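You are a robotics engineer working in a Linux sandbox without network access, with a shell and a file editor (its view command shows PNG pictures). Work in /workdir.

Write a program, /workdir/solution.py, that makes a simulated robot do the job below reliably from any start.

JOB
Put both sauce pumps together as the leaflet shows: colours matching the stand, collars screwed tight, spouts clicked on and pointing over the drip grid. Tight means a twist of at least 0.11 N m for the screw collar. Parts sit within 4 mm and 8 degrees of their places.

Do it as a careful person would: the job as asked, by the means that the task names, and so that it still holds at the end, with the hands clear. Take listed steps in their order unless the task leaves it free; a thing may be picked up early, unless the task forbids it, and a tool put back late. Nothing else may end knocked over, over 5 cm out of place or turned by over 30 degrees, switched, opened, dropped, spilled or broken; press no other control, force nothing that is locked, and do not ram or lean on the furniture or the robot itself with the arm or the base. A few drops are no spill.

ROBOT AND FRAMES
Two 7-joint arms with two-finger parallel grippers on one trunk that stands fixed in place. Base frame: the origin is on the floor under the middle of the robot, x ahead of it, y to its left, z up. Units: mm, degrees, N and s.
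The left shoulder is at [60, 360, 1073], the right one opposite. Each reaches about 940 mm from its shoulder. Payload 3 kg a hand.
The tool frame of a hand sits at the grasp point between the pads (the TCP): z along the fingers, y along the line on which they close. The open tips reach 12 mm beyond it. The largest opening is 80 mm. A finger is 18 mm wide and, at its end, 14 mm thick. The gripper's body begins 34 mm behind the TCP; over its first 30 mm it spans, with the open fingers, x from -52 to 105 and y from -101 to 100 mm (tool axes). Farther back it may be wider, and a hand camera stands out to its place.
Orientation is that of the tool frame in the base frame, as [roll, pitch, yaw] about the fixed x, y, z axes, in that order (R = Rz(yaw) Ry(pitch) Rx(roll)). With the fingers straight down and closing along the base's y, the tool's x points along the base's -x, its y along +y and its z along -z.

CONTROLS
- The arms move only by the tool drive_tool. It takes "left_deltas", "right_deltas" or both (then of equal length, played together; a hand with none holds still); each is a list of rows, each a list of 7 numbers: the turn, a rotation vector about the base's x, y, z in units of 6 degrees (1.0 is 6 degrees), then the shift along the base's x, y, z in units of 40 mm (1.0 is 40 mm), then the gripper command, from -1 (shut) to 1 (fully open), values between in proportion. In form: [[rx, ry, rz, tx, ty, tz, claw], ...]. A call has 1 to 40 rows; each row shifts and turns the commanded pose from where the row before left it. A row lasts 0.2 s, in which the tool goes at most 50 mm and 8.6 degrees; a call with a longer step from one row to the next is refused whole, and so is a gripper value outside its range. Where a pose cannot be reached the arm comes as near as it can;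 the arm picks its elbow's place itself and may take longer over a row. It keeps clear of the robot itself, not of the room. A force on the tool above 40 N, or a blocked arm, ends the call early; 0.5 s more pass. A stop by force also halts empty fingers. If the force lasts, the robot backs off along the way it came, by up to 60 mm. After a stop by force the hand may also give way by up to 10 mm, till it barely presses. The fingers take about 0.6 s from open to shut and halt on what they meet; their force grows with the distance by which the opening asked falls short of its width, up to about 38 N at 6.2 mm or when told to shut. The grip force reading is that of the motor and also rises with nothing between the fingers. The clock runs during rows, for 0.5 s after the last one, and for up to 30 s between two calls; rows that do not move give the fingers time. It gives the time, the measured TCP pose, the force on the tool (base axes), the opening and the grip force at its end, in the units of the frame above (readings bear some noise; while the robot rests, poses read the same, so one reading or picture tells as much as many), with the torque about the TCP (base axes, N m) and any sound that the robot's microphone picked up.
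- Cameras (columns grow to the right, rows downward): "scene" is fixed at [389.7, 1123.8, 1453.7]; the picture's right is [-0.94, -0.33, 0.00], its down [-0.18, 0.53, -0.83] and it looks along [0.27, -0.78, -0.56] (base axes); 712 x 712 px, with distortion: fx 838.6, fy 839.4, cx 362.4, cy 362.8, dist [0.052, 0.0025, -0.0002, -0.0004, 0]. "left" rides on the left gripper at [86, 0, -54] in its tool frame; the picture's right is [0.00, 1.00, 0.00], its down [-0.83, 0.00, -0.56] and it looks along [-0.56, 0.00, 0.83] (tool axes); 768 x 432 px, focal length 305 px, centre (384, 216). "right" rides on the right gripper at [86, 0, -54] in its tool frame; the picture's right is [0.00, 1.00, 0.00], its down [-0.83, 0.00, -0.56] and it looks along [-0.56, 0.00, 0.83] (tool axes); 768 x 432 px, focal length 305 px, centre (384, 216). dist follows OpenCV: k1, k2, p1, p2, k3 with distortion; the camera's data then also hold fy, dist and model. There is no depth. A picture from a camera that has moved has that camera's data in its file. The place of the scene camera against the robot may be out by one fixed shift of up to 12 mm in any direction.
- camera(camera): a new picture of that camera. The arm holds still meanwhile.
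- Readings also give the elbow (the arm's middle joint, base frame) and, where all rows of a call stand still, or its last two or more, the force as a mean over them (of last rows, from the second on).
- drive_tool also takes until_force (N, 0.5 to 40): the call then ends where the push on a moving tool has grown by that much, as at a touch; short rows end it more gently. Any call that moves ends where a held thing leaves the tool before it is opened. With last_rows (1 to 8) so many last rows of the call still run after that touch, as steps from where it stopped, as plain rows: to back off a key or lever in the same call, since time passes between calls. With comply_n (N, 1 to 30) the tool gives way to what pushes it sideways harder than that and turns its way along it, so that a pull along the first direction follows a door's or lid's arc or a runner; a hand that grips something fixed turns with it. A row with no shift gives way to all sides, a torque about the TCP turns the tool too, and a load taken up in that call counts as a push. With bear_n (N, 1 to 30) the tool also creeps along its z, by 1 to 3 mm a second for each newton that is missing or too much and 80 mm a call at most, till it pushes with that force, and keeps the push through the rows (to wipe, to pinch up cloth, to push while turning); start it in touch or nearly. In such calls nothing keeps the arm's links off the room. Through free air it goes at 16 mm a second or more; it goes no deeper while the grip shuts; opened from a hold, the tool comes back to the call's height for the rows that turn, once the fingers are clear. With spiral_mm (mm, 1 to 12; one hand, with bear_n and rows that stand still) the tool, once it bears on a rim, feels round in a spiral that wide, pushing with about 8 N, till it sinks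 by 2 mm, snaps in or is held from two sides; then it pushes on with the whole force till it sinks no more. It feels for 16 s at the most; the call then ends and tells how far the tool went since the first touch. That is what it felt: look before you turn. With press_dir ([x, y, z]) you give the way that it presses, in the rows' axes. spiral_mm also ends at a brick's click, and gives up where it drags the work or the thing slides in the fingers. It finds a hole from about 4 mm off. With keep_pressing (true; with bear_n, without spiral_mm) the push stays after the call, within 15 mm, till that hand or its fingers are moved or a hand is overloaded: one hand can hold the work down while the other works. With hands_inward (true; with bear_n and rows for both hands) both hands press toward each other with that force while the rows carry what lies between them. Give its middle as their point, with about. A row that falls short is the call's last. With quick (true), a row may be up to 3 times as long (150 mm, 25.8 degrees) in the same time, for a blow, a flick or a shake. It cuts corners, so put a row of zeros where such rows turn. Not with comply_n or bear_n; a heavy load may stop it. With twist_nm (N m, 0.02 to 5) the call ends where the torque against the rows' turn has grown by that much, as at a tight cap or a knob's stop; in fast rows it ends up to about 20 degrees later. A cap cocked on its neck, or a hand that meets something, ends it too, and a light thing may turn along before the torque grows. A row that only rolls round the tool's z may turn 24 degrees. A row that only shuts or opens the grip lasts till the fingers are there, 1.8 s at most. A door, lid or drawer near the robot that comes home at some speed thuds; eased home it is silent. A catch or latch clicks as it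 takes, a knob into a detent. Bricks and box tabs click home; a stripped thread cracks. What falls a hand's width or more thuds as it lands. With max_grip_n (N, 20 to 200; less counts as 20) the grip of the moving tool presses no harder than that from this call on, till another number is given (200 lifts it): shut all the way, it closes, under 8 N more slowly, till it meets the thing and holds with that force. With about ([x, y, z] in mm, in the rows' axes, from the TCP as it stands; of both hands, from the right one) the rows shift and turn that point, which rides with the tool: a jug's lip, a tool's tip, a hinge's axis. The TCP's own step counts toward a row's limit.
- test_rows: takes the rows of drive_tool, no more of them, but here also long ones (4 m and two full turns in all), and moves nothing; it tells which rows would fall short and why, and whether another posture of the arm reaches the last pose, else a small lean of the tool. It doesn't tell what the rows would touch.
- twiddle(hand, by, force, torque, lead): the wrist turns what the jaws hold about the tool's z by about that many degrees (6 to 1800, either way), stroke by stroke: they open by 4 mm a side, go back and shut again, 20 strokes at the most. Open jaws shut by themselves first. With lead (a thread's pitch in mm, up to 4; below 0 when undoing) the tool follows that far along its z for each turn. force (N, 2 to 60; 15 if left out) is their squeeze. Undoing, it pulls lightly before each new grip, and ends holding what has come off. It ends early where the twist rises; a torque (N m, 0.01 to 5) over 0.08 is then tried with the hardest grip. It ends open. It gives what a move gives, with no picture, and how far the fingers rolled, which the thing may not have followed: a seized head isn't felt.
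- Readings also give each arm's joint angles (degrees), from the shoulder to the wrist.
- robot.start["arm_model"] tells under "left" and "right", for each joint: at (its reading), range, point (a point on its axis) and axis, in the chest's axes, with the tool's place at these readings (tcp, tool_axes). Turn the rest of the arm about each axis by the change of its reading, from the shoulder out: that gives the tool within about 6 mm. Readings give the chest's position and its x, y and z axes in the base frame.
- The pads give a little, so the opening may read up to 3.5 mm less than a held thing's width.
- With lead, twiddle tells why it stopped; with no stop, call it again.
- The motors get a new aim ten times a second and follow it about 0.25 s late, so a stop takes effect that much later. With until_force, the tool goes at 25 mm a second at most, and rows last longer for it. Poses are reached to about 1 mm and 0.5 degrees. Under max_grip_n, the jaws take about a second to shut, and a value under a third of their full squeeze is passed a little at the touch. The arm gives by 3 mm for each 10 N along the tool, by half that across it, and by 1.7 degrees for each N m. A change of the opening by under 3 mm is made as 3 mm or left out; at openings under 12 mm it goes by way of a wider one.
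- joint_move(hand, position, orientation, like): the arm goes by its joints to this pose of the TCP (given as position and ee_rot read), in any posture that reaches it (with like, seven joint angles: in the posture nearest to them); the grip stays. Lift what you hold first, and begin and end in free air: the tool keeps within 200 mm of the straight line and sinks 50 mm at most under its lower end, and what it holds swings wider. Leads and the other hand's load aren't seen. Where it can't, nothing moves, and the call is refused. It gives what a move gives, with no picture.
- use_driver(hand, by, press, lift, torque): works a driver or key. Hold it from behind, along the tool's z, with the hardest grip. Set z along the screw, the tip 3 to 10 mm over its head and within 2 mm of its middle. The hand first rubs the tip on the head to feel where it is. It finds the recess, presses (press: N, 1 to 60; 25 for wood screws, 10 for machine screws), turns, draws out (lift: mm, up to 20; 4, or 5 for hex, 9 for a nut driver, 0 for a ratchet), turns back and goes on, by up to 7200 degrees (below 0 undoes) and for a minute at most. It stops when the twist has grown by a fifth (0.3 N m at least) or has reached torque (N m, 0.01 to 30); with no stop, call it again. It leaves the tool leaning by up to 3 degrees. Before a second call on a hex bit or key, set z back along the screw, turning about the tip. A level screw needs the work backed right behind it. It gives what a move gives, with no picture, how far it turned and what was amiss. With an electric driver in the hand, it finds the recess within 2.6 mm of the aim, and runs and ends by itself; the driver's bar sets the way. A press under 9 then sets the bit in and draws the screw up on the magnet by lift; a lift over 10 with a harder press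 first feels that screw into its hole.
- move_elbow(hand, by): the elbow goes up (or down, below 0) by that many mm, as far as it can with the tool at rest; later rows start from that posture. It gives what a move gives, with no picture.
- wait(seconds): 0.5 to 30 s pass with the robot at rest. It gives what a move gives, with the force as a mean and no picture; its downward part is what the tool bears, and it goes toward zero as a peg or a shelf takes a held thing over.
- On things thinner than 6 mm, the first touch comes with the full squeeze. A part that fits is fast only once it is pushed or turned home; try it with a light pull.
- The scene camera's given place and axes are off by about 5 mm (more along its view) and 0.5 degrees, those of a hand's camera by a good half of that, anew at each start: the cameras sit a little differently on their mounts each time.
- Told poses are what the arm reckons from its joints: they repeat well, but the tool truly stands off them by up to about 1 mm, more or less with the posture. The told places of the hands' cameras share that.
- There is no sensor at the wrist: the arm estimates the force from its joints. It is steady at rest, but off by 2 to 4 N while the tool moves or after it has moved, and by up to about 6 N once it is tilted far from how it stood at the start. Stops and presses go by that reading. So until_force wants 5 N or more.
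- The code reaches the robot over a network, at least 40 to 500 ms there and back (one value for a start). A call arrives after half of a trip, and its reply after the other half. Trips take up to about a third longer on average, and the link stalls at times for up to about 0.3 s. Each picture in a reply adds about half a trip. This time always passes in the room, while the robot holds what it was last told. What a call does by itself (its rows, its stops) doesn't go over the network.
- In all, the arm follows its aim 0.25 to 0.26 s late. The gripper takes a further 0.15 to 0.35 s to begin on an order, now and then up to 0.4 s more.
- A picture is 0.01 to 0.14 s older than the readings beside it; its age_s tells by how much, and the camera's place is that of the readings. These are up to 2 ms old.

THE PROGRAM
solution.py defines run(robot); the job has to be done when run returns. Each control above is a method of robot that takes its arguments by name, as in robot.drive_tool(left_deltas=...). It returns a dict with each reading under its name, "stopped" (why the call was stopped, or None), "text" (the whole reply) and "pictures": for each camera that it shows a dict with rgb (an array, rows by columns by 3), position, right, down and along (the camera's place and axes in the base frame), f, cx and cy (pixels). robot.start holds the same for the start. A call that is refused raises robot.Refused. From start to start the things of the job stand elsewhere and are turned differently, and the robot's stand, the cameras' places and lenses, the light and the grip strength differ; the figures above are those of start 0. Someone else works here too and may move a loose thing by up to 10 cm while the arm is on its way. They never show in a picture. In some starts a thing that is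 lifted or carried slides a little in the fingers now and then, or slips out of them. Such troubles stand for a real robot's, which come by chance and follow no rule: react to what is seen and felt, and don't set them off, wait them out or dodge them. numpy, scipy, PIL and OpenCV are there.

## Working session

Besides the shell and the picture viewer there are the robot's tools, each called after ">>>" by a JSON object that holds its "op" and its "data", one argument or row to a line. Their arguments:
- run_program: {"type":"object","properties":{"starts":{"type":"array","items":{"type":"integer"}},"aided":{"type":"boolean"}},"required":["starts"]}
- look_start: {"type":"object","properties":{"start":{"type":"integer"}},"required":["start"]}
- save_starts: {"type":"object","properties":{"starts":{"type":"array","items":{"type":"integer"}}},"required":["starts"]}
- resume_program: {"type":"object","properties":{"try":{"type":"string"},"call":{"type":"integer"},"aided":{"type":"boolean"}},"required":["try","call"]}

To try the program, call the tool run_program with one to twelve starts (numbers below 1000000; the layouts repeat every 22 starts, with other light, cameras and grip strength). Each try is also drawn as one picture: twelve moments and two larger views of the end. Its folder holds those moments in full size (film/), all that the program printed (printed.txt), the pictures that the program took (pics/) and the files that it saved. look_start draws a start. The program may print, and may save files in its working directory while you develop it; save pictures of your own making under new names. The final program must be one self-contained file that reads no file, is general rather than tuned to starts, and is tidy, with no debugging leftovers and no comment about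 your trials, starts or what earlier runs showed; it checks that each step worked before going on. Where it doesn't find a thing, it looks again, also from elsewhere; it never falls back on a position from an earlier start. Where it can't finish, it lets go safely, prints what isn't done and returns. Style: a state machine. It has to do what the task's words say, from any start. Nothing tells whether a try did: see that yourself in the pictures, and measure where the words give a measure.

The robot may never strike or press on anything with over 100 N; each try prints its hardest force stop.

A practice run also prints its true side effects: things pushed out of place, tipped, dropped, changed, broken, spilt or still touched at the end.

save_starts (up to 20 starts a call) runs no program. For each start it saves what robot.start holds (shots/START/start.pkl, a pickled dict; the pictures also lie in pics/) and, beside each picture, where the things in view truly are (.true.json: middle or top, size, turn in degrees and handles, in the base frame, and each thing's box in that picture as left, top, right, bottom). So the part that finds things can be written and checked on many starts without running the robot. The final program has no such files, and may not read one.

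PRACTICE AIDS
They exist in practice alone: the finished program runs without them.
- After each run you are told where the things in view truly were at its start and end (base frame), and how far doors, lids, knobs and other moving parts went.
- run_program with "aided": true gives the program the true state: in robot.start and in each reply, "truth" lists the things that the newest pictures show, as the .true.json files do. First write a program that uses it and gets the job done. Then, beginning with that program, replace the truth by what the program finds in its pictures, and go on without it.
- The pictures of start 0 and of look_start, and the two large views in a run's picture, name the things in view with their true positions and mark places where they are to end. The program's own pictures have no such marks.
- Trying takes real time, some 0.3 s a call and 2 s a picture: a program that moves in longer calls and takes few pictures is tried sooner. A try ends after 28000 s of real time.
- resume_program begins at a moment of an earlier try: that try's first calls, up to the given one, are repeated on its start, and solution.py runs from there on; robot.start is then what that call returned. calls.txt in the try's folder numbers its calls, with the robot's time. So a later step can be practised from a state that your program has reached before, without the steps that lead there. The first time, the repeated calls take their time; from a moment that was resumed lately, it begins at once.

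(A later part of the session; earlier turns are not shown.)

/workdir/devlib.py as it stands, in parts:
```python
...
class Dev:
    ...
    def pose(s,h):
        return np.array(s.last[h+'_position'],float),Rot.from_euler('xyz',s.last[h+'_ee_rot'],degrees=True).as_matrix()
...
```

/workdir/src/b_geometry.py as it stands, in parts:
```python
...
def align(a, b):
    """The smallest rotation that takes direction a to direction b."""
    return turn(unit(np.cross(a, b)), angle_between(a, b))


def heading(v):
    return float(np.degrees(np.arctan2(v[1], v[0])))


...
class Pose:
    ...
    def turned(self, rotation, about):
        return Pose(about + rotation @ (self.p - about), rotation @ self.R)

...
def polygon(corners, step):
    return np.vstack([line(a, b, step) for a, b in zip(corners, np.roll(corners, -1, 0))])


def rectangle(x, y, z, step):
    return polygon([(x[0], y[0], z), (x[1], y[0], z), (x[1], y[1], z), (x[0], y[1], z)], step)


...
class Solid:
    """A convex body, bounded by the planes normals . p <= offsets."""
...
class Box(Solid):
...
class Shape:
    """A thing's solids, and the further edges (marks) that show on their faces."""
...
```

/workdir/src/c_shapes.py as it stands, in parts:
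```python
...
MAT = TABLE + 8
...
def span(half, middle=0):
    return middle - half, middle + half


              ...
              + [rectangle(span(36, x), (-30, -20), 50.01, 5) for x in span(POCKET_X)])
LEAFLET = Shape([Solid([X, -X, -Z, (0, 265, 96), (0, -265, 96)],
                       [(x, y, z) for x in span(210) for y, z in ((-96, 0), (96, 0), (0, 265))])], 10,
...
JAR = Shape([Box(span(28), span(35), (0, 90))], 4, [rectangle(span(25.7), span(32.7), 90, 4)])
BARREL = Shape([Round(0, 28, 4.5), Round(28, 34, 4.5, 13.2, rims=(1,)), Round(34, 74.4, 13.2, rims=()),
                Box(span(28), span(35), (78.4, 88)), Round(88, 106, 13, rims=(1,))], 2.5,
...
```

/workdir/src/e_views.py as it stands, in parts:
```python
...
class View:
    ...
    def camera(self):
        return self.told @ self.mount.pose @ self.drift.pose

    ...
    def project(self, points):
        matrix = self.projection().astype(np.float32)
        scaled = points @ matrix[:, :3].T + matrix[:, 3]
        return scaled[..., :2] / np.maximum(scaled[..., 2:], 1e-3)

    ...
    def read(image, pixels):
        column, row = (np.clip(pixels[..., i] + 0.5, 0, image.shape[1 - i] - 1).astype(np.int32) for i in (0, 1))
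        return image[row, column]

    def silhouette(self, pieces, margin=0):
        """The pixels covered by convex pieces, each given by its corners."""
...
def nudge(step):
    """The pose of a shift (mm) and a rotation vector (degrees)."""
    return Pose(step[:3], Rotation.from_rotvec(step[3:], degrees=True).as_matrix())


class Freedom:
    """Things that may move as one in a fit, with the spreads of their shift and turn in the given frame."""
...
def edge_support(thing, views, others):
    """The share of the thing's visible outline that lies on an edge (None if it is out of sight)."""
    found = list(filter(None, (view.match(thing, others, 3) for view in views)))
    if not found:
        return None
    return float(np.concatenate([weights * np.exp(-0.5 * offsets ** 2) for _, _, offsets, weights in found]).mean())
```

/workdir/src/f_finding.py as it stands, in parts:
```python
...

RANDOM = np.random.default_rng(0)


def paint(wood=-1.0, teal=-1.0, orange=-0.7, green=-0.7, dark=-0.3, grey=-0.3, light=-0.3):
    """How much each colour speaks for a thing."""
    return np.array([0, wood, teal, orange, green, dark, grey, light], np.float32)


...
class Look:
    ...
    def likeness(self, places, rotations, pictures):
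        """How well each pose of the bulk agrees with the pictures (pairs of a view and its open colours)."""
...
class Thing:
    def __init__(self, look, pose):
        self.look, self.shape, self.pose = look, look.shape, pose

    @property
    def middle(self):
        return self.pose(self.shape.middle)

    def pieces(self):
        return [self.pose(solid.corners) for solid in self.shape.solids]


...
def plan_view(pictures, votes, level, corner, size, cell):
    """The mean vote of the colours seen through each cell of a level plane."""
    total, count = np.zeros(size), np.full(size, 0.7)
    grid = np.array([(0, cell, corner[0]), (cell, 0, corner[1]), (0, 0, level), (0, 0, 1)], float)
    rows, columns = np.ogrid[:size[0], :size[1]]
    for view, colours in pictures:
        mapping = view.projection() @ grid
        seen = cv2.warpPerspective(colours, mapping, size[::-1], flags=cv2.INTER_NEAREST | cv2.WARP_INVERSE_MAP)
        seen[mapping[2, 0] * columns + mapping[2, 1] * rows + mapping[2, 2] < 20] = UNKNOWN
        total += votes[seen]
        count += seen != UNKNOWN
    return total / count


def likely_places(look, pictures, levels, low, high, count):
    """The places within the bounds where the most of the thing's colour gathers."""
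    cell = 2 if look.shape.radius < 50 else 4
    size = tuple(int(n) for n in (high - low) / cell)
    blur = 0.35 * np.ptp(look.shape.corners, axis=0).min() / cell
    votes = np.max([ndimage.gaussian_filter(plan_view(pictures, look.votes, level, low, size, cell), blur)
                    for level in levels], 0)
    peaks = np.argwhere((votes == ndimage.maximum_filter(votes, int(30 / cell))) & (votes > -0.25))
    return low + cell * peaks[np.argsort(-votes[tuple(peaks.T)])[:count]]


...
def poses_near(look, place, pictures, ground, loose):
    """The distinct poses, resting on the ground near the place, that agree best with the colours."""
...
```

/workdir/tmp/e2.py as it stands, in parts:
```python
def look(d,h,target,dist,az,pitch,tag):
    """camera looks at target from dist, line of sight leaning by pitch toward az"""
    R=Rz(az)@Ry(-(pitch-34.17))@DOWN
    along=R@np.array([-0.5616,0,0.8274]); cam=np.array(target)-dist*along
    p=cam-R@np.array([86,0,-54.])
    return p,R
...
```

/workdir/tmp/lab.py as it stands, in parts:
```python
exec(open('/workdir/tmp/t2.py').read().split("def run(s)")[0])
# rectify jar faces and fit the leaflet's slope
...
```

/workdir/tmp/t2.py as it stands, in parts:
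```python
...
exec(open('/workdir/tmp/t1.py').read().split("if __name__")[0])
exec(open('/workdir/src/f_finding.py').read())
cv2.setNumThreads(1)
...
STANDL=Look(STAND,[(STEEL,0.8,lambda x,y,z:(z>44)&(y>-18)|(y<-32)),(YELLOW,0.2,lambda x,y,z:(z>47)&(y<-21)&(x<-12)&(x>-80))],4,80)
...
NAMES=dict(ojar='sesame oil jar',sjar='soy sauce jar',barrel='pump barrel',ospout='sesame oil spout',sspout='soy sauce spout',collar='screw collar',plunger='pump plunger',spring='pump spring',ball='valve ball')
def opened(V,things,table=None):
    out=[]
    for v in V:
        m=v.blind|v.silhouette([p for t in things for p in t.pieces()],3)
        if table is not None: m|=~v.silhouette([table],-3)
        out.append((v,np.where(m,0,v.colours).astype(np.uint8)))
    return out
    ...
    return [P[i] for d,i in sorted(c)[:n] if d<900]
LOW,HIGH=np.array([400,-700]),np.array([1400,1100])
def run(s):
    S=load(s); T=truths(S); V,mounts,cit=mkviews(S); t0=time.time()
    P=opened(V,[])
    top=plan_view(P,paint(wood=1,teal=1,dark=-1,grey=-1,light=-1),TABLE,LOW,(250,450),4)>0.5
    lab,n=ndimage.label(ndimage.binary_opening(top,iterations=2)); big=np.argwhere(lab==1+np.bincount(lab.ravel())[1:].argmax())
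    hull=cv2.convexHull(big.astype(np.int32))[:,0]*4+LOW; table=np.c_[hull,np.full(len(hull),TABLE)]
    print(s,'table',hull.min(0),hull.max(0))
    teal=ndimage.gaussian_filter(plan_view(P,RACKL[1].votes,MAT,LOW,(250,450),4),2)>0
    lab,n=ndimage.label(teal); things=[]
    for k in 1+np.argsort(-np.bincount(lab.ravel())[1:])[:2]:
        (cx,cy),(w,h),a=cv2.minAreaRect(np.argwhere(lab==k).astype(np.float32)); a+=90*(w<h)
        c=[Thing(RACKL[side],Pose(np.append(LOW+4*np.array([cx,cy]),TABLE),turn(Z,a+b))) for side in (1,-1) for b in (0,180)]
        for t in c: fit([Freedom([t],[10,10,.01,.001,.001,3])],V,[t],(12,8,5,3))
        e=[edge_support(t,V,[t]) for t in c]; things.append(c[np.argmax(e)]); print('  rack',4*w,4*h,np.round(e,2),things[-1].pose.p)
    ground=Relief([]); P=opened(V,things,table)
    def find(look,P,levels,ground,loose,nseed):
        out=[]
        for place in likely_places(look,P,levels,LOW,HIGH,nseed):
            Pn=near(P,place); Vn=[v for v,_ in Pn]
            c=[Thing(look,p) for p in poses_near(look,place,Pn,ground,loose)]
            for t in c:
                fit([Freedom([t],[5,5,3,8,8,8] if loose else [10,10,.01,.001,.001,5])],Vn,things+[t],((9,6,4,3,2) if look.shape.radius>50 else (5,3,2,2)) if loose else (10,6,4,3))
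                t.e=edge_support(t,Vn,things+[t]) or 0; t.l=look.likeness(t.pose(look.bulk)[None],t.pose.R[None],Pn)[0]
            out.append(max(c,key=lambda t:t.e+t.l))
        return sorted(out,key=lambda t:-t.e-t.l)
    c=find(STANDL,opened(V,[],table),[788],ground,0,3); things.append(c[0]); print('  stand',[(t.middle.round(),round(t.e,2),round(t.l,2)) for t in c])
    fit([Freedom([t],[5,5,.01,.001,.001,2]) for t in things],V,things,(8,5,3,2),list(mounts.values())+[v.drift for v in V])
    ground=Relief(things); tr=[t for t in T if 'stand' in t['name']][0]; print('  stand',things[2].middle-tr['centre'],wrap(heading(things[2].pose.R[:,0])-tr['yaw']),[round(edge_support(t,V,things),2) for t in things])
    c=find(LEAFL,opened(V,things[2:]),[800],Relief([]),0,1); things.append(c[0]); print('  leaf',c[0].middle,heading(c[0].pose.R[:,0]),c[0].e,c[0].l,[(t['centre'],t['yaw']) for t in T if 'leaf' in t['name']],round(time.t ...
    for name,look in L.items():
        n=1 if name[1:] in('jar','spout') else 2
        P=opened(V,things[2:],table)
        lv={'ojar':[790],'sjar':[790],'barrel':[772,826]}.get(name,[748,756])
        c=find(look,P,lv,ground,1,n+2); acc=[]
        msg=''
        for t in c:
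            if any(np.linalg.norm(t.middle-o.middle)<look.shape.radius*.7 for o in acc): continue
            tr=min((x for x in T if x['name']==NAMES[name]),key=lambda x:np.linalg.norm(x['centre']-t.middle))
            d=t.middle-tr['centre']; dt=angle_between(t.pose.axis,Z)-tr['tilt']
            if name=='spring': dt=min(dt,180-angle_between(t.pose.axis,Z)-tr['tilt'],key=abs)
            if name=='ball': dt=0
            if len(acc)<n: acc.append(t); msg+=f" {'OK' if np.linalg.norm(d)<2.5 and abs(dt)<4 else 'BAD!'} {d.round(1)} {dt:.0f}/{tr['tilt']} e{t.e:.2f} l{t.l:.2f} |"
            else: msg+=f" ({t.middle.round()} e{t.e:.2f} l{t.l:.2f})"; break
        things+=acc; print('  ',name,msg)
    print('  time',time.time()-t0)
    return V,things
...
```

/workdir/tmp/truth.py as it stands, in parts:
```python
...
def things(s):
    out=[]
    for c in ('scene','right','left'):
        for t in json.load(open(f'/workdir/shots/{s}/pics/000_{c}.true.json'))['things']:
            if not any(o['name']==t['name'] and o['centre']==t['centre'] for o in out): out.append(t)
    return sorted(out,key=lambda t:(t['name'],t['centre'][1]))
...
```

View /workdir/tmp/m.png

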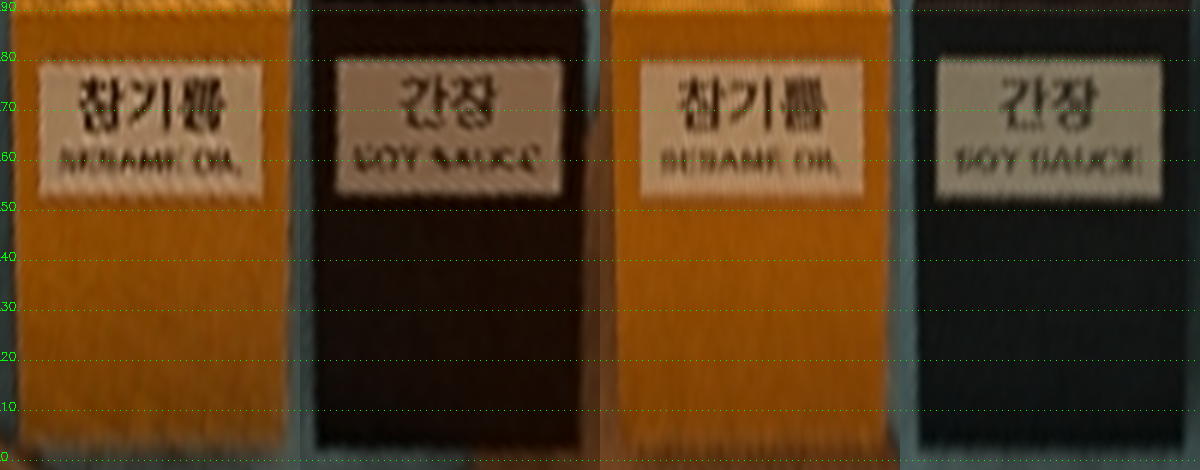

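```bash
cd /workdir && python - <<'E'
p='/workdir/src/c_shapes.py'
s=open(p).read()
a=s.index('LEAFLET ='); b=s.index('BARREL =')
s=s[:a]+'''LEAFLET = Shape([Solid([X, -X, -Z, (0, 265, 58), (0, -265, 130)],
                       [(x, y, z) for x in span(210) for y, z in ((-92, 0), (96, 0), (38, 265))])], 10,
                [polygon([(-210, -92, 0), (210, -92, 0), (210, 38, 265), (-210, 38, 265)], 10)])
JAR = Shape([Box(span(28), span(35), (1.5, 90))], 4,
            [rectangle(span(25.7), span(32.7), 90, 4)]
            + [polygon([(-22.5, y, 53), (22.5, y, 53), (22.5, y, 80), (-22.5, y, 80)], 4) for y in span(35)],
            plain=[Box(span(26), span(33), (0, 1.5))])
'''+s[b:]
open(p,'w').write(s)
p='/workdir/src/f_finding.py'
s=open(p).read()
s=s.replace("    total, count = np.zeros(size), np.full(size, 0.7)\n","    total, count = np.full(size, -1.0), np.ones(size)\n")
s=s.replace("(votes > -0.25)","(votes > -0.4)")
s+='''

def open_colours(views, explained, table=None):
    """Pairs of a view and its colours, without the fingers, the explained things and what lies off the table."""
    pictures = []
    for view in views:
        closed = view.blind | view.silhouette([piece for thing in explained for piece in thing.pieces()], 3)
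        if table is not None:
            closed |= ~view.silhouette([table], -3)
        pictures.append((view, np.where(closed, UNKNOWN, view.colours).astype(np.uint8)))
    return pictures


def nearest_pictures(pictures, point, count=9):
    ranges = [np.linalg.norm(view.camera.p - point) + 1000 * view.read(view.blind, view.project(point))
              for view, _ in pictures]
    return [pictures[i] for i in np.argsort(ranges)[:count] if ranges[i] < 900]


def likeness_of(thing, pictures):
    return float(thing.look.likeness(thing.pose(thing.look.bulk)[None], thing.pose.R[None], pictures)[0])


def recognise(look, place, pictures, known, ground, loose):
    """The thing near the place whose colours and outline agree best with the pictures."""
    pictures = nearest_pictures(pictures, np.append(place, MAT + 20))
    views = [view for view, _ in pictures]
    spread = np.array([5, 5, 3, 8, 8, 8] if loose else LEVEL)
    widths = (9, 6, 4, 3, 2) if look.shape.radius > 50 else (5, 3, 2, 2)

    def fitted(pose):
        thing = Thing(look, pose)
        fit([Freedom([thing], spread)], views, known, widths)
        thing.support = edge_support(thing, views, known) or 0
        thing.likeness = likeness_of(thing, pictures)
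        return thing

    poses = poses_near(look, place, pictures, ground, loose)
    middle = poses[0](look.shape.middle)
    for axis in (Z, -poses[0].axis) if loose else ():
        poses.append(poses[0].turned(align(poses[0].axis + 1e-3 * X, axis), middle))
    best = max(map(fitted, poses), key=Thing.merit)
    for _ in range(6):
        if best.support > 0.78 or best.likeness < 0.15:
            break
        shaken = Pose(best.middle) @ nudge(RANDOM.normal(size=6) * np.minimum(spread, (3, 3, 2, 8, 8, 8)))
        best = max(best, fitted(shaken @ Pose(-best.middle) @ best.pose), key=Thing.merit)
    return best
'''
s=s.replace('''        self.look, self.shape, self.pose = look, look.shape, pose
''','''        self.look, self.shape, self.pose = look, look.shape, pose
        self.support = self.likeness = 0.0

    def merit(self):
        return self.support + 0.5 * self.likeness
''')
s=s.replace("RANDOM = np.random.default_rng(0)\n","RANDOM = np.random.default_rng(0)\nLEVEL = (8, 8, 0.01, 0.001, 0.001, 4)\n")
open(p,'w').write(s)
p='/workdir/tmp/t2.py'
s=open(p).read()
a=s.index('def opened'); b=s.index('LOW,HIGH=')
s=s[:a]+"opened=open_colours\n"+s[b:]
a=s.index('    def find('); b=s.index('    c=find(STANDL')
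s=s[:a]+'''    def find(look,P,levels,ground,loose,nseed,n=1):
        out=[]
        for place in likely_places(look,P,levels,hull.min(0),hull.max(0),nseed):
            t=recognise(look,place,P,things,ground,loose); t.e,t.l=t.support,t.likeness; out.append(t)
        return sorted(out,key=lambda t:-t.merit())
'''+s[b:]
s=s.replace("print(s,'table',hull.min(0),hull.max(0))","print(s)").replace("; print('  rack',4*w,4*h,np.round(e,2),things[-1].pose.p)","; print('  rack',np.round(sorted(e)[2:],2),end='')")
s=s.replace("print('  stand',[(t.middle.round(),round(t.e,2),round(t.l,2)) for t in c])","print('  stand',[(round(t.e,2),round(float(t.l),2)) for t in c],end='')")
s=s.replace("c[0].middle,heading(c[0].pose.R[:,0]),c[0].e,c[0].l,","c[0].middle.round(),round(heading(c[0].pose.R[:,0])),round(c[0].e,2),")
s=s.replace("np.linalg.norm(d)<2.5 and abs(dt)<4","np.linalg.norm(d)<3 and abs(dt)<4")
s=s.replace("things+=acc; print('  ',name,msg)","things+=acc; print('  ',name,msg+(' BAD! missing' if len(acc)<n else ''))")
open(p,'w').write(s)
E
(python tmp/t2.py $(seq 100 110) > tmp/o1.txt & python tmp/t2.py $(seq 111 121) > tmp/o2.txt; wait); cat tmp/o1.txt tmp/o2.txt | grep -E "^1|BAD|rack|leaf|Error"
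```

```text
100
  rack [0.4  0.54]  rack [0.41 0.55]  stand [(0.57, 0.08), (0.25, 0.2), (0.24, 0.22)]  stand [ 0.23 -0.48 -0.  ] -0.16432739759352444 [0.8, 0.77, 0.82]
  leaf [1114.  235.  872.] 114 0.65 [([1123.0, 244.0, 873.0], -79.0)] 4.4
   ojar  BAD! [  -3.9 -294.     4.7] 26/0 e0.26 l-0.25 |
   barrel  OK [ 1.  -1.   1.2] 0/73 e0.83 l0.26 | BAD! [286.2 226.3  12.5] 31/73 e0.33 l0.29 |
   ospout  BAD! missing
   sspout  BAD! missing
   collar  BAD! [408.4 118.5  -2.1] 41/0 e0.69 l0.13 | BAD! [99.  68.6 -1.9] 70/0 e0.23 l-0.30 | ([ 918. -170.  765.] e0.37 l-0.79)
   plunger  BAD! missing
   spring  BAD! [ 254.8 -166.5  -14.9] 83/0 e0.45 l-0.23 | BAD! [302.5 -81.4 -15.4] 85/0 e0.20 l-0.05 | ([ 916. -226.  744.] e0.31 l-0.32)
   ball  BAD! [ 171.  -273.5  -10.2] 0/0 e0.87 l-0.52 | BAD! [156.9   3.3  -9.1] 0/0 e0.69 l-0.48 | ([ 911. -198.  748.] e0.50 l-0.38)
101
  rack [0.35 0.43]  rack [0.35 0.44]  stand [(0.46, 0.25), (0.2, 0.16), (0.18, 0.19)]  stand [0.4  0.57 0.  ] 0.028054520733462596 [0.76, 0.77, 0.82]
  leaf [1154.  204.  873.] 44 0.28 [([1107.0, 191.0, 873.0], -100.0)] 5.5
   ojar  BAD! [12.  18.1 -0.7] 80/0 e0.25 l0.31 | ([1047.  282.  800.] e0.35 l0.02)
   sjar  BAD! [208.8 509.6  -6.3] 8/0 e0.38 l0.01 | ([815. 386. 797.] e0.22 l-0.15)
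   barrel  OK [-0.4  1.1  1.1] 0/73 e0.90 l0.39 | BAD! [210.  -17.8   0.2] 5/73 e0.27 l0.43 |
   ospout  BAD! [ 430.6 -338.7   -8.1] 6/0 e0.52 l0.05 | ([1072.  349.  753.] e0.47 l-0.06)
   sspout  BAD! [471.6 621.   -2. ] 2/3 e0.65 l0.08 | ([831. 369. 755.] e0.48 l0.06)
   collar  BAD! [357.4 208.4  -5.7] 48/0 e0.50 l0.29 | BAD! [ 324.5 -276.6   -2.2] 10/0 e0.44 l0.14 | ([1105.  341.  754.] e0.29 l0.27)
   plunger  BAD! missing
   spring  BAD! [190.5 -73.3 -13.1] 83/0 e0.80 l0.09 | BAD! [ 372.7 -137.8   -8.1] 48/0 e0.56 l0.58 | ([1110.  349.  756.] e0.25 l0.53)
   ball  BAD! [224.3 291.7  -5.3] 0/0 e0.43 l0.56 | BAD! [ 232.9 -127.1   -5.2] 0/0 e0.57 l0.00 | ([1106.  347.  748.] e0.27 l0.42)
102
  rack [0.35 0.47]  rack [0.41 0.56]  stand [(0.22, 0.12), (0.18, -0.0), (0.12, 0.03)]  stand [391.81 -64.22   0.  ] 162.7825579168125 [0.77, 0.77, 0.22]
  leaf [1176.  286.  872.] 145 0.38 [] 3.9
   ojar  BAD! [-0.7 11.4 -1.5] 53/0 e0.25 l0.29 | ([748.   5. 778.] e0.18 l-0.01)
   sjar  BAD! [ 5.  -2.1  0.1] 5/0 e0.51 l0.15 |
   barrel  BAD! [-53.6  20.9  18.7] 34/73 e0.55 l0.20 | BAD! [354.7  16.3  19.1] 38/73 e0.00 l0.37 |
   ospout  BAD! [ 189.8 -484.4   12.2] 95/0 e0.45 l-0.01 | ([939. 330. 752.] e0.42 l0.01)
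   sspout  BAD! [ 41.1 417.8   0.2] 20/0 e0.24 l0.04 |
   collar  OK [-0.5  0.7  0. ] -1/26 e0.83 l-0.02 | BAD! [243.4 216.7   1.7] -2/18 e0.49 l0.00 | ([757. 233. 758.] e0.17 l0.26)
   plunger  BAD! missing
   spring  BAD! [129.5  67.2 -11.6] 71/0 e0.66 l0.08 | BAD! [ 196.7 -160.3  -21. ] 77/0 e0.72 l-0.32 | ([759. 229. 763.] e0.17 l0.35)
   ball  BAD! [152.3 107.5 -10. ] 0/0 e0.60 l-0.03 | BAD! [100.9 300.7  -4.9] 0/0 e0.17 l0.30 | ([759. 270. 755.] e0.18 l0.26)
103
  rack [0.39 0.48]  rack [0.43 0.55]  stand [(0.49, 0.31), (0.47, 0.34), (0.25, 0.2)]  stand [-0.12  0.91  0.03] 0.3676965523031299 [0.72, 0.76, 0.78]
  leaf [1160.  202.  872.] 54 0.46 [([1113.0, 219.0, 873.0], -96.0)] 5.8
   ospout  BAD! [ 1.2  3.6 -3.2] -80/90 e0.57 l0.49 | ([1052.  319.  778.] e0.40 l0.03)
   spring  BAD! [ 290.4 -315.4  -16.4] 89/0 e0.40 l0.47 | BAD! [ 397.1 -232.8  -19.2] 83/0 e0.41 l0.43 | ([1045.  358.  747.] e0.36 l0.43)
   ball  BAD! [ 294.9 -264.2  -14.3] 0/0 e0.53 l0.38 | BAD! [ 286.2 -210.    -5.8] 0/0 e0.36 l0.38 | ([1036.  336.  746.] e0.30 l0.48)
104
  rack [0.39 0.5 ]  rack [0.4  0.53]  stand [(0.57, 0.27), (0.3, 0.21), (0.24, 0.14)]  stand [ 0.07  0.02 -0.01] -0.4776807080568233 [0.79, 0.78, 0.82]
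  leaf [1174.  199.  873.] 44 0.28 [] 5.3
   ojar  BAD! [ -95.9 -760.2    1.7] -9/10 e0.83 l-0.02 | ([937. 594. 790.] e0.41 l0.22)
   sjar  BAD! [242.7 432.4  -6.5] 9/0 e0.33 l-0.00 | ([809.  59. 783.] e0.20 l-0.31)
   ospout  BAD! [ 280.3 -361.    27. ] 58/22 e0.51 l0.01 | ([987. 578. 786.] e0.23 l0.33)
   collar  OK [-0.5 -0.5  0.5] 1/0 e0.86 l0.57 | BAD! [ 381.7 -176.4   -5.6] 26/0 e0.51 l0.37 | ([1074.  402.  754.] e0.32 l0.25)
   plunger  OK [-0.8 -0.8  1.7] 0/0 e0.89 l0.59 | BAD! [354.5 -27.9 -35.7] 90/0 e0.56 l0.24 | ([1043.   13.  769.] e0.30 l0.24)
   spring  BAD! [452.9   3.3  -8.5] 89/0 e0.52 l0.52 | BAD! [477.7 222.8 -16.6] 79/0 e0.37 l0.52 | ([1061.  361.  758.] e0.41 l0.42)
   ball  BAD! [ 424.  -174.6   -7.9] 0/0 e0.21 l0.48 | BAD! [461.5 -57.8  -8.8] 0/0 e0.00 l0.60 | ([1220.  403.  747.] e0.00 l0.55)
105
  rack [0.4  0.56]  rack [0.41 0.49]  stand [(0.48, 0.09), (0.35, 0.19), (0.35, 0.15)]  stand [31.31 25.16 -0.  ] 179.99009909476035 [0.81, 0.73, 0.7]
  leaf [1186.  119.  872.] 65 0.59 [] 3.5
   ojar  BAD! [-3.2  2.5 -0.8] 167/7 e0.41 l0.43 | ([1052.  158.  796.] e0.37 l-0.01)
   barrel  OK [ 0.  -0.6  1.1] -1/3 e0.78 l0.42 | BAD! [176.9 232.8  -8.3] 37/3 e0.34 l0.33 | ([1062.  171.  772.] e0.28 l0.43)
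   ospout  BAD! [ 305.4 -369.1   12.9] 97/0 e0.53 l0.05 | ([1096.  -55.  767.] e0.44 l0.00)
   sspout  BAD! [444.5 427.2  12.7] 34/21 e0.55 l0.28 | ([1084.  176.  752.] e0.62 l0.10)
   collar  BAD! [334.2 331.9   3.9] 44/0 e0.68 l0.39 | BAD! [ 388.6 -214.    -6.4] 114/0 e0.48 l0.36 | ([1095.  314.  751.] e0.27 l0.30)
   plunger  BAD! [ 314.6 -280.2   -5.9] 139/0 e0.47 l0.22 | BAD! [ 386.1 -139.9   -6.6] 159/0 e0.33 l0.11 | ([1006.  258.  766.] e0.28 l0.10)
   spring  BAD! [444.6 -24.9 -14.1] 21/0 e0.69 l0.38 | BAD! [357.7 -69.4 -15.3] 90/0 e0.44 l0.47 | ([1085.  -92.  751.] e0.38 l0.37)
   ball  BAD! [210.8 236.5  -1.4] 0/98 e0.46 l0.40 | BAD! [294.1 280.5   2.2] 0/98 e0.34 l0.53 | ([1044.  289.  752.] e0.18 l0.48)
106
  rack [0.28 0.3 ]  rack [0.42 0.57]  stand [(0.1, 0.03)]  stand [-153.84  238.52    0.  ] -75.56192468255983 [0.37, 0.74, 0.1]
  leaf [1275.  321.  872.] -2 0.36 [] 2.6
   ojar  BAD! missing
   sjar  BAD! missing
   barrel  BAD! missing
   sspout  BAD! missing
   collar  BAD! [240.8 -33.5  -1.3] 4/0 e0.13 l-0.07 | BAD! [142.3  31.2  15.1] 85/0 e0.18 l-0.58 | ([670. 603. 762.] e0.12 l-0.49)
   plunger  BAD! missing
   spring  BAD! [347.  117.1 -14.6] 67/0 e0.39 l-0.35 | BAD! [311.5 134.5  -9.1] 85/0 e0.30 l-0.23 | ([670. 611. 746.] e0.23 l-0.17)
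   ball  BAD! [-24.6 103.3  -8.9] 0/0 e0.37 l-0.05 | BAD! [146.7  54.8  -9.4] 0/0 e0.32 l-0.13 | ([923. 532. 748.] e0.40 l-0.34)
107
  rack [0.46 0.64]  rack [0.43 0.56]  stand [(0.67, 0.24), (0.26, 0.18), (0.23, 0.18)]  stand [-0.8   0.04  0.  ] -0.006431032856482943 [0.8, 0.8, 0.81]
  leaf [1146.  201.  872.] 85 0.54 [] 5.2
   sjar  BAD! [ 0.4 -1.4  1.3] 166/7 e0.61 l0.21 | ([762. -55. 784.] e0.18 l-0.13)
   ospout  BAD! [ 467.3 -227.3   -8.1] 91/0 e0.65 l0.00 | ([1230.  388.  751.] e0.00 l0.00)
   sspout  BAD! [562.9 620.9 -10.7] 0/0 e0.00 l0.05 | ([1189.  404.  763.] e0.00 l0.02)
   collar  BAD! [94.6  6.5  9. ] 76/0 e0.31 l0.25 | BAD! [537.7 -51.2   0.7] 91/0 e0.00 l0.32 | ([ 919. -177.  763.] e0.41 l-0.74)
   plunger  BAD! missing
   spring  BAD! [ 267.1 -306.8   -8.5] -29/90 e0.51 l-0.42 | BAD! [158.1 -44.  -10.3] 81/0 e0.27 l-0.16 | ([ 921. -176.  754.] e0.37 l-0.46)
   ball  BAD! [ 162.7 -269.6  -10.5] 0/0 e0.86 l-0.38 | BAD! [173.6 -68.1  -4.5] 0/0 e0.19 l0.12 | ([907. -29. 753.] e0.34 l-0.39)
108
  rack [0.35 0.45]  rack [0.33 0.42]  stand [(0.41, 0.4), (0.4, 0.41), (0.16, -0.29)]  stand [-0.43  0.25 -0.02] 0.5662087346746603 [0.75, 0.76, 0.79]
  leaf [1151.  176.  872.] 104 0.42 [([1150.0, 187.0, 873.0], -73.0)] 5.7
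   ojar  BAD! [-102.  -785.1    0.6] 1/0 e0.66 l-0.04 | ([846. 411. 792.] e0.25 l-0.03)
   sjar  BAD! [ 29.  590.3   5.9] 86/0 e0.21 l-0.02 | ([885.  16. 784.] e0.22 l-0.43)
   ospout  BAD! [ -93.4 -735.3    0.1] 1/0 e0.79 l-0.04 | ([590. 416. 775.] e0.30 l0.00)
   sspout  BAD! [-85.2 644.8   4.2] 31/0 e0.33 l0.13 | ([652.  -6. 775.] e0.31 l0.01)
   collar  OK [-0.1 -0.9  0.4] 1/0 e0.85 l0.55 | BAD! [ -64.3 -216.4    5.9] 91/0 e0.36 l0.15 | ([ 909. -230.  752.] e0.15 l-0.50)
   plunger  OK [ 0.5 -0.3  1.6] 0/0 e0.78 l0.29 | BAD! missing
   spring  BAD! [308.  -11.8 -19.6] 88/0 e0.39 l-0.18 | BAD! [ 51.6 158.3   2.8] 10/0 e0.28 l0.01 | ([ 911. -165.  747.] e0.15 l-0.05)
   ball  BAD! [-69.1  86.7 -10.7] 0/0 e0.72 l-0.49 | BAD! [ 102.4 -184.1  -13. ] 0/0 e0.64 l-0.39 | ([ 903. -166.  748.] e0.43 l-0.45)
109
  rack [0.45 0.58]  rack [0.43 0.57]  stand [(0.18, 0.01), (0.16, -0.12)]  stand [168.27 113.35   0.  ] -120.60634117595987 [0.79, 0.77, 0.18]
  leaf [1248.  252.  872.] 178 0.66 [([1113.0, 158.0, 873.0], -89.0)] 3.2
   sjar  BAD! missing
   barrel  BAD! [28.5  0.3 16.8] 88/0 e0.26 l0.23 | BAD! missing
   ospout  BAD! [ 20.6 251.3  24.1] 71/0 e0.29 l-0.42 |
   sspout  BAD! [-105.   526.3    2.9] 106/0 e0.35 l0.05 |
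   collar  BAD! [121.5 115.5  15.9] 101/0 e0.21 l-0.45 | BAD! [ 47.1 198.2   3.6] 84/0 e0.18 l-0.42 | ([596. 642. 759.] e0.17 l-0.55)
   plunger  OK [0.2 0.8 1.4] 0/0 e0.83 l0.29 | BAD! missing
   spring  BAD! [-129.5    4.3  -14.9] 87/0 e0.23 l-0.03 | BAD! [-49.9  16.3  -9.3] 83/0 e0.24 l-0.07 | ([760. 664. 747.] e0.29 l-0.19)
   ball  BAD! [181.7  92.9  -8.4] 0/0 e0.73 l-0.39 | BAD! [182.7  65.6  -8.2] 0/0 e0.57 l-0.49 | ([618. 651. 749.] e0.17 l0.06)
110
  rack [0.32 0.4 ]  rack [0.38 0.46]  stand [(0.54, 0.19), (0.24, 0.19), (0.11, 0.0)]  stand [ 0.22 -0.22  0.  ] -0.47916188886762257 [0.77, 0.78, 0.79]
  leaf [1129.  153.  872.] 126 0.35 [([1120.0, 167.0, 873.0], -84.0)] 5.3
   ojar  BAD! [ 223.4 -596.    -7. ] 76/0 e0.47 l0.00 | ([791.  -9. 789.] e0.19 l-0.27)
   barrel  BAD! [-48.4 -30.5  18.1] 34/73 e0.59 l0.25 | BAD! [257.5 -35.2  -7. ] -14/73 e0.44 l0.35 |
   ospout  BAD! [ 320.5 -502.3    2.9] 4/0 e0.65 l0.00 | ([823.   8. 776.] e0.52 l0.00)
   sspout  BAD! [163.3 236.8   6.2] 23/0 e0.53 l-0.07 |
   collar  BAD! [358.1  -5.5  -5.1] 40/0 e0.83 l0.09 | BAD! [342.8  66.7  -0.6] 47/0 e0.58 l0.14 | ([857.  29. 762.] e0.28 l-0.06)
   plunger  BAD! missing
   spring  BAD! [395.   28.5 -15.1] 85/0 e0.87 l0.37 | BAD! [171.  106.  -11.8] 71/0 e0.65 l0.29 | ([ 918. -135.  753.] e0.39 l-0.52)
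   ball  BAD! [236.   65.5  -9.5] 0/0 e0.75 l-0.39 | BAD! [ 222.1 -102.6  -10.7] 0/0 e0.58 l-0.30 | ([ 906. -180.  750.] e0.16 l-0.02)
111
  rack [0.39 0.54]  rack [0.42 0.54]  stand [(0.55, 0.33), (0.19, -0.1), (0.19, -0.33)]  stand [ 0.37 -0.26  0.02] 0.5685364683571379 [0.74, 0.78, 0.78]
  leaf [1099.  180.  873.] 126 0.41 [([1107.0, 189.0, 873.0], -80.0)] 4.8
   ojar  BAD! [ -56.9 -784.5    0.4] 1/0 e0.71 l-0.05 | ([898. 658. 796.] e0.25 l0.21)
   sjar  BAD! [ 84.9 517.9  13.6] 53/0 e0.18 l-0.10 |
112
  rack [0.46 0.65]  rack [0.37 0.49]  stand [(0.71, 0.34), (0.61, 0.32), (0.28, 0.19)]  stand [-1.23  0.03 -0.  ] -0.37061478418104343 [0.8, 0.79, 0.82]
  leaf [1147.  207.  872.] 75 0.64 [] 6.0
   ospout  BAD! [-30.6  27.3  22. ] 79/0 e0.36 l0.26 | ([1115.  396.  779.] e0.36 l0.00)
   sspout  BAD! [203.2 276.5  -3. ] 6/3 e0.52 l0.08 | ([1176.    8.  759.] e0.00 l0.07)
   collar  BAD! [454.6 -55.5  -3.9] 43/0 e0.56 l0.20 | BAD! [539.1  -5.5  -7. ] 35/0 e0.00 l0.44 | ([755. -63. 757.] e0.20 l-0.25)
   plunger  OK [-0.2 -0.1  1.2] 0/0 e0.84 l0.51 | BAD! missing
   spring  BAD! [ 379.1 -129.6  -13.7] 59/0 e0.33 l0.37 | BAD! [-7.  87.3 -5.5] 10/0 e0.30 l0.11 | ([934. 608. 749.] e0.34 l0.01)
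   ball  OK [-0.8 -0.3 -0.1] 0/0 e0.75 l0.60 | BAD! [277.4  62.3  -8. ] 0/0 e0.58 l0.27 | ([934. 607. 753.] e0.28 l0.10)
113
  rack [0.4  0.53]  rack [0.42 0.58]  stand [(0.28, 0.16), (0.25, 0.19), (0.21, 0.18)]  stand [ 317.23 -142.06    0.01] -104.04771357620473 [0.77, 0.73, 0.28]
  leaf [1223.  258.  872.] 142 0.33 [] 4.2
   ojar  BAD! [  70.6 -830.     0.6] 6/0 e0.54 l0.00 | ([1146.   89.  790.] e0.47 l-0.00)
   sjar  BAD! [190.5 218.2   6. ] 60/10 e0.30 l-0.09 | ([1244.   88.  801.] e0.00 l0.00)
   barrel  BAD! [314.3 -16.   14.3] 20/73 e0.76 l0.24 | BAD! [310.4  81.3  68.9] 38/73 e0.52 l0.34 | ([1156.   48.  769.] e0.38 l0.02)
   ospout  BAD! [ 402.1 -320.6   -2.3] 17/0 e0.36 l0.00 | ([892. 693. 771.] e0.24 l0.15)
   sspout  BAD! [538.5 578.2   4.7] 26/0 e0.00 l0.13 | ([1136.   13.  751.] e0.00 l0.12)
   collar  BAD! [355.2  15.8   3. ] 80/0 e0.33 l0.03 | BAD! [308.6  -4.1  -6.1] 144/0 e0.45 l-0.24 | ([1162.   14.  753.] e0.00 l0.54)
   plunger  BAD! missing
   spring  BAD! [330.5 -46.6  -9.9] 67/0 e0.42 l-0.10 | BAD! [538.   20.9  -9.3] 70/0 e0.00 l0.57 | ([1166.    8.  745.] e0.00 l0.54)
   ball  BAD! [ 525.5 -361.4   -8.7] 0/0 e0.00 l0.58 | BAD! [550.8  60.1  -8.9] 0/0 e0.00 l0.49 | ([1191.   55.  744.] e0.00 l0.48)
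114
  rack [0.38 0.48]  rack [0.3  0.35]  stand [(0.45, 0.33), (0.44, 0.31), (0.27, 0.19)]  stand [0.1  2.17 0.01] 0.452790331161566 [0.8, 0.69, 0.71]
  leaf [1122.  237.  873.] 100 0.59 [([1128.0, 238.0, 873.0], -84.0)] 5.7
115
  rack [0.33 0.48]  rack [0.37 0.48]  stand [(0.49, 0.39), (0.33, 0.21), (0.22, 0.16)]  stand [-0.56 -0.63 -0.  ] -0.25128182321049053 [0.79, 0.74, 0.76]
  leaf [1139.  168.  872.] 107 0.61 [] 4.6
   ojar  BAD! [ 5.   2.7 -1.1] 4/10 e0.39 l0.46 | ([804. -29. 773.] e0.23 l-0.16)
   sjar  BAD! [ 4.  -5.2  4.3] -7/10 e0.40 l0.12 | ([750. -29. 785.] e0.15 l-0.07)
   ospout  BAD! [ 2.4 -8.6 10.2] 98/0 e0.41 l0.34 | ([933. 515. 784.] e0.38 l0.27)
   sspout  BAD! [ 53.7 603.6  28.9] 90/0 e0.32 l-0.38 |
   collar  BAD! [498.4 -17.4  -3.3] -9/16 e0.32 l0.29 | BAD! [295.9 211.5   6.9] 43/0 e0.48 l-0.05 | ([671. 600. 759.] e0.30 l-0.09)
   plunger  OK [0.3 0.2 1.4] 0/0 e0.76 l0.31 | BAD! missing
   spring  BAD! [476.5 145.2 -16.5] 67/0 e0.57 l0.36 | BAD! [ 68.1 -99.   -5.1] 88/0 e0.47 l0.07 | ([689. 608. 754.] e0.33 l-0.13)
   ball  BAD! [ 218.9 -175.1   -0.8] 0/0 e0.47 l0.50 | BAD! [60.  67.8 -8. ] 0/0 e0.38 l-0.04 | ([755. 605. 747.] e0.24 l0.13)
116
  rack [0.37 0.53]  rack [0.4  0.54]  stand [(0.4, 0.19), (0.29, 0.17), (0, 0.19)]  stand [380.62  79.15   0.  ] -123.63677121083612 [0.77, 0.79, 0.33]
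  leaf [1163.   75.  873.] 146 0.42 [] 3.2
   ojar  BAD! [ 3.4  0.1 -1.6] 174/0 e0.39 l0.17 | ([1025.  344.  788.] e0.37 l0.05)
   barrel  OK [-1.4 -0.2  1.2] 0/73 e0.85 l0.24 | BAD! [322.7 -59.9  35.7] -6/86 e0.47 l0.22 | ([1001.  344.  766.] e0.26 l0.45)
   ospout  BAD! [ 323.4 -297.5   21.2] 82/0 e0.55 l0.08 | ([819. 136. 772.] e0.44 l0.23)
   sspout  BAD! [356.9 273.    2.7] 43/0 e0.62 l0.24 | ([831. 210. 767.] e0.51 l0.21)
   collar  BAD! [251.4 -36.3   3.7] 31/19 e0.73 l0.45 | BAD! [ 84.4 -92.3  -3.7] 94/19 e0.53 l0.39 | ([833.  96. 751.] e0.42 l0.38)
   plunger  BAD! [ 228.2 -192.7  -28.5] 94/0 e0.59 l0.08 | BAD! [382.4  20.2 -12.7] 95/0 e0.49 l0.27 | ([836. 194. 748.] e0.45 l0.23)
   spring  BAD! [ 232.3 -279.4  -14.1] 84/0 e0.59 l0.56 | BAD! [397.6 -88.1 -10.6] 62/0 e0.48 l0.45 | ([1067.   -4.  748.] e0.40 l0.57)
   ball  BAD! [349.3  20.3  -5.2] 0/0 e0.54 l0.57 | BAD! [432.3 -18.9  -5.7] 0/0 e0.46 l0.55 | ([1075.  393.  744.] e0.22 l0.38)
117
  rack [0.32 0.42]  rack [0.35 0.42]  stand [(0.47, 0.3), (0.22, 0.2), (0.18, 0.15)]  stand [ 0.27  0.23 -0.01] -0.24841387907954982 [0.78, 0.71, 0.77]
  leaf [1135.  210.  873.] 82 0.44 [] 5.0
   sspout  BAD! [ 87.6 639.5  27.7] 73/0 e0.24 l-0.40 |
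   collar  BAD! [417.5   2.4   2.8] 47/16 e0.41 l0.13 | BAD! [512.1  74.9  -0.6] 85/18 e0.00 l0.31 | ([567. 644. 750.] e0.25 l-0.28)
   plunger  OK [0.3 0.5 1.1] 0/0 e0.80 l0.34 | BAD! missing
   spring  BAD! [138.8  93.3 -20.7] 59/0 e0.40 l-0.19 | BAD! [-81.1 115.1 -16.8] 90/0 e0.35 l-0.19 | ([585. 651. 748.] e0.28 l-0.08)
   ball  BAD! [-10.6 175.6  -9.8] 0/0 e0.76 l-0.28 | BAD! [205.9 -98.2 -10.2] 0/0 e0.65 l-0.52 | ([636. 657. 746.] e0.25 l0.11)
118
  rack [0.43 0.6 ]  rack [0.45 0.58]  stand [(0.2, 0.03)]  stand [ 58.43 203.25  -0.  ] 30.99544903686686 [0.78, 0.76, 0.19]Traceback (most recent call last):
  File "/workdir/tmp/t2.py", line 58, in <module>
    for s in map(int,sys.argv[1:]): V,things=run(s)
                                             ~~~^^^
  File "/workdir/tmp/t2.py", line 39, in run
    c=find(LEAFL,opened(V,things[2:]),[800],Relief([]),0,1); things.append(c[0]); print('  leaf',c[0].middle.round(),round(heading(c[0].pose.R[:,0])),round(c[0].e,2),[(t['centre'],t['yaw']) for t in T if 'leaf' in t['name']],round(time.time()-t0,1))
                                                                           ~^^^
IndexError: list index out of range
```

```bash
cd /workdir && python - <<'E'
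p='/workdir/tmp/t2.py'
s=open(p).read()
a=s.index("    top=plan_view"); b=s.index("    hull=")
s=s[:a]+'''    top=ndimage.binary_opening(plan_view(P,paint(wood=1,teal=1,dark=-1,grey=-1,light=-1),TABLE,LOW,(250,450),4)>0.15,iterations=3)
    lab,n=ndimage.label(ndimage.binary_dilation(top,iterations=8)); big=np.argwhere(top&(lab==1+np.bincount(lab.ravel())[1:].argmax()))
'''+s[b:]
s=s.replace("print(s)\n","print(s,hull.min(0),hull.max(0),end='')\n")
open(p,'w').write(s)
E
(python tmp/t2.py 100 101 > tmp/o1.txt & python tmp/t2.py 106 118 > tmp/o2.txt; wait); cat tmp/o1.txt tmp/o2.txt | grep -E "^1|BAD|rack|leaf|Error" | cut -c1-200 | head -30
```

```text
100 [ 548 -440] [1348  864]  rack [0.4  0.54]  rack [0.41 0.55]  stand [(0.58, 0.4), (0.57, 0.38), (0.25, 0.18)]  stand [ 0.24 -0.48 -0.01] -0.17499111582469595 [0.8, 0.77, 0.82]
  leaf [1095.  240.  873.] 101 0.54 [([1123.0, 244.0, 873.0], -79.0)] 5.3
101 [ 548 -436] [1356  860]  rack [0.35 0.43]  rack [0.35 0.44]  stand [(0.46, 0.42), (0.31, 0.15), (0.26, 0.21)]  stand [ 0.41  0.58 -0.  ] 0.027580867678068444 [0.76, 0.77, 0.82]
  leaf [1153.  203.  873.] 44 0.29 [([1107.0, 191.0, 873.0], -100.0)] 6.4
   spring  BAD! [ 373.3 -140.8  -12.9] 76/0 e0.55 l0.48 | BAD! [398.9 -44.5 -18.1] 85/0 e0.48 l0.52 | ([983.  18. 752.] e0.44 l0.46)
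   ball  BAD! [ 393.5 -195.1    2.2] 0/0 e0.64 l0.39 | BAD! [ 364.5 -225.4   -8.3] 0/0 e0.35 l0.58 | ([1045.  347.  744.] e0.30 l0.54)
106 [ 548 -488] [1348  808]  rack [0.28 0.3 ]  rack [0.42 0.57]  stand [(0.67, 0.44), (0.26, 0.19), (0.24, 0.18)]  stand [-0.13 -0.43 -0.02] 0.43301001175314013 [0.35, 0.74, 0.79]
  leaf [1135.  183.  872.] 69 0.56 [] 4.2
118 [ 548 -496] [1352  808]  rack [0.43 0.6 ]  rack [0.45 0.58]  stand [(0.58, 0.42), (0.28, 0.22), (0.29, 0.19)]  stand [-0.03 -0.51 -0.  ] -0.3553632007051135 [0.78, 0.78, 0.83]
  leaf [1127.  142.  873.] 76 0.65 [] 5.2
   spring  OK [0.  0.7 0.3] 0/0 e0.85 l0.59 | BAD! [ 391.5 -102.1  -19.4] 85/0 e0.52 l0.52 | ([1015.  -61.  758.] e0.45 l0.60)
   ball  BAD! [ 95.1 165.   -2.1] 0/0 e0.64 l0.41 | BAD! [343.  222.1  -9.3] 0/0 e0.49 l0.64 | ([1030.  297.  738.] e0.62 l0.19)
```

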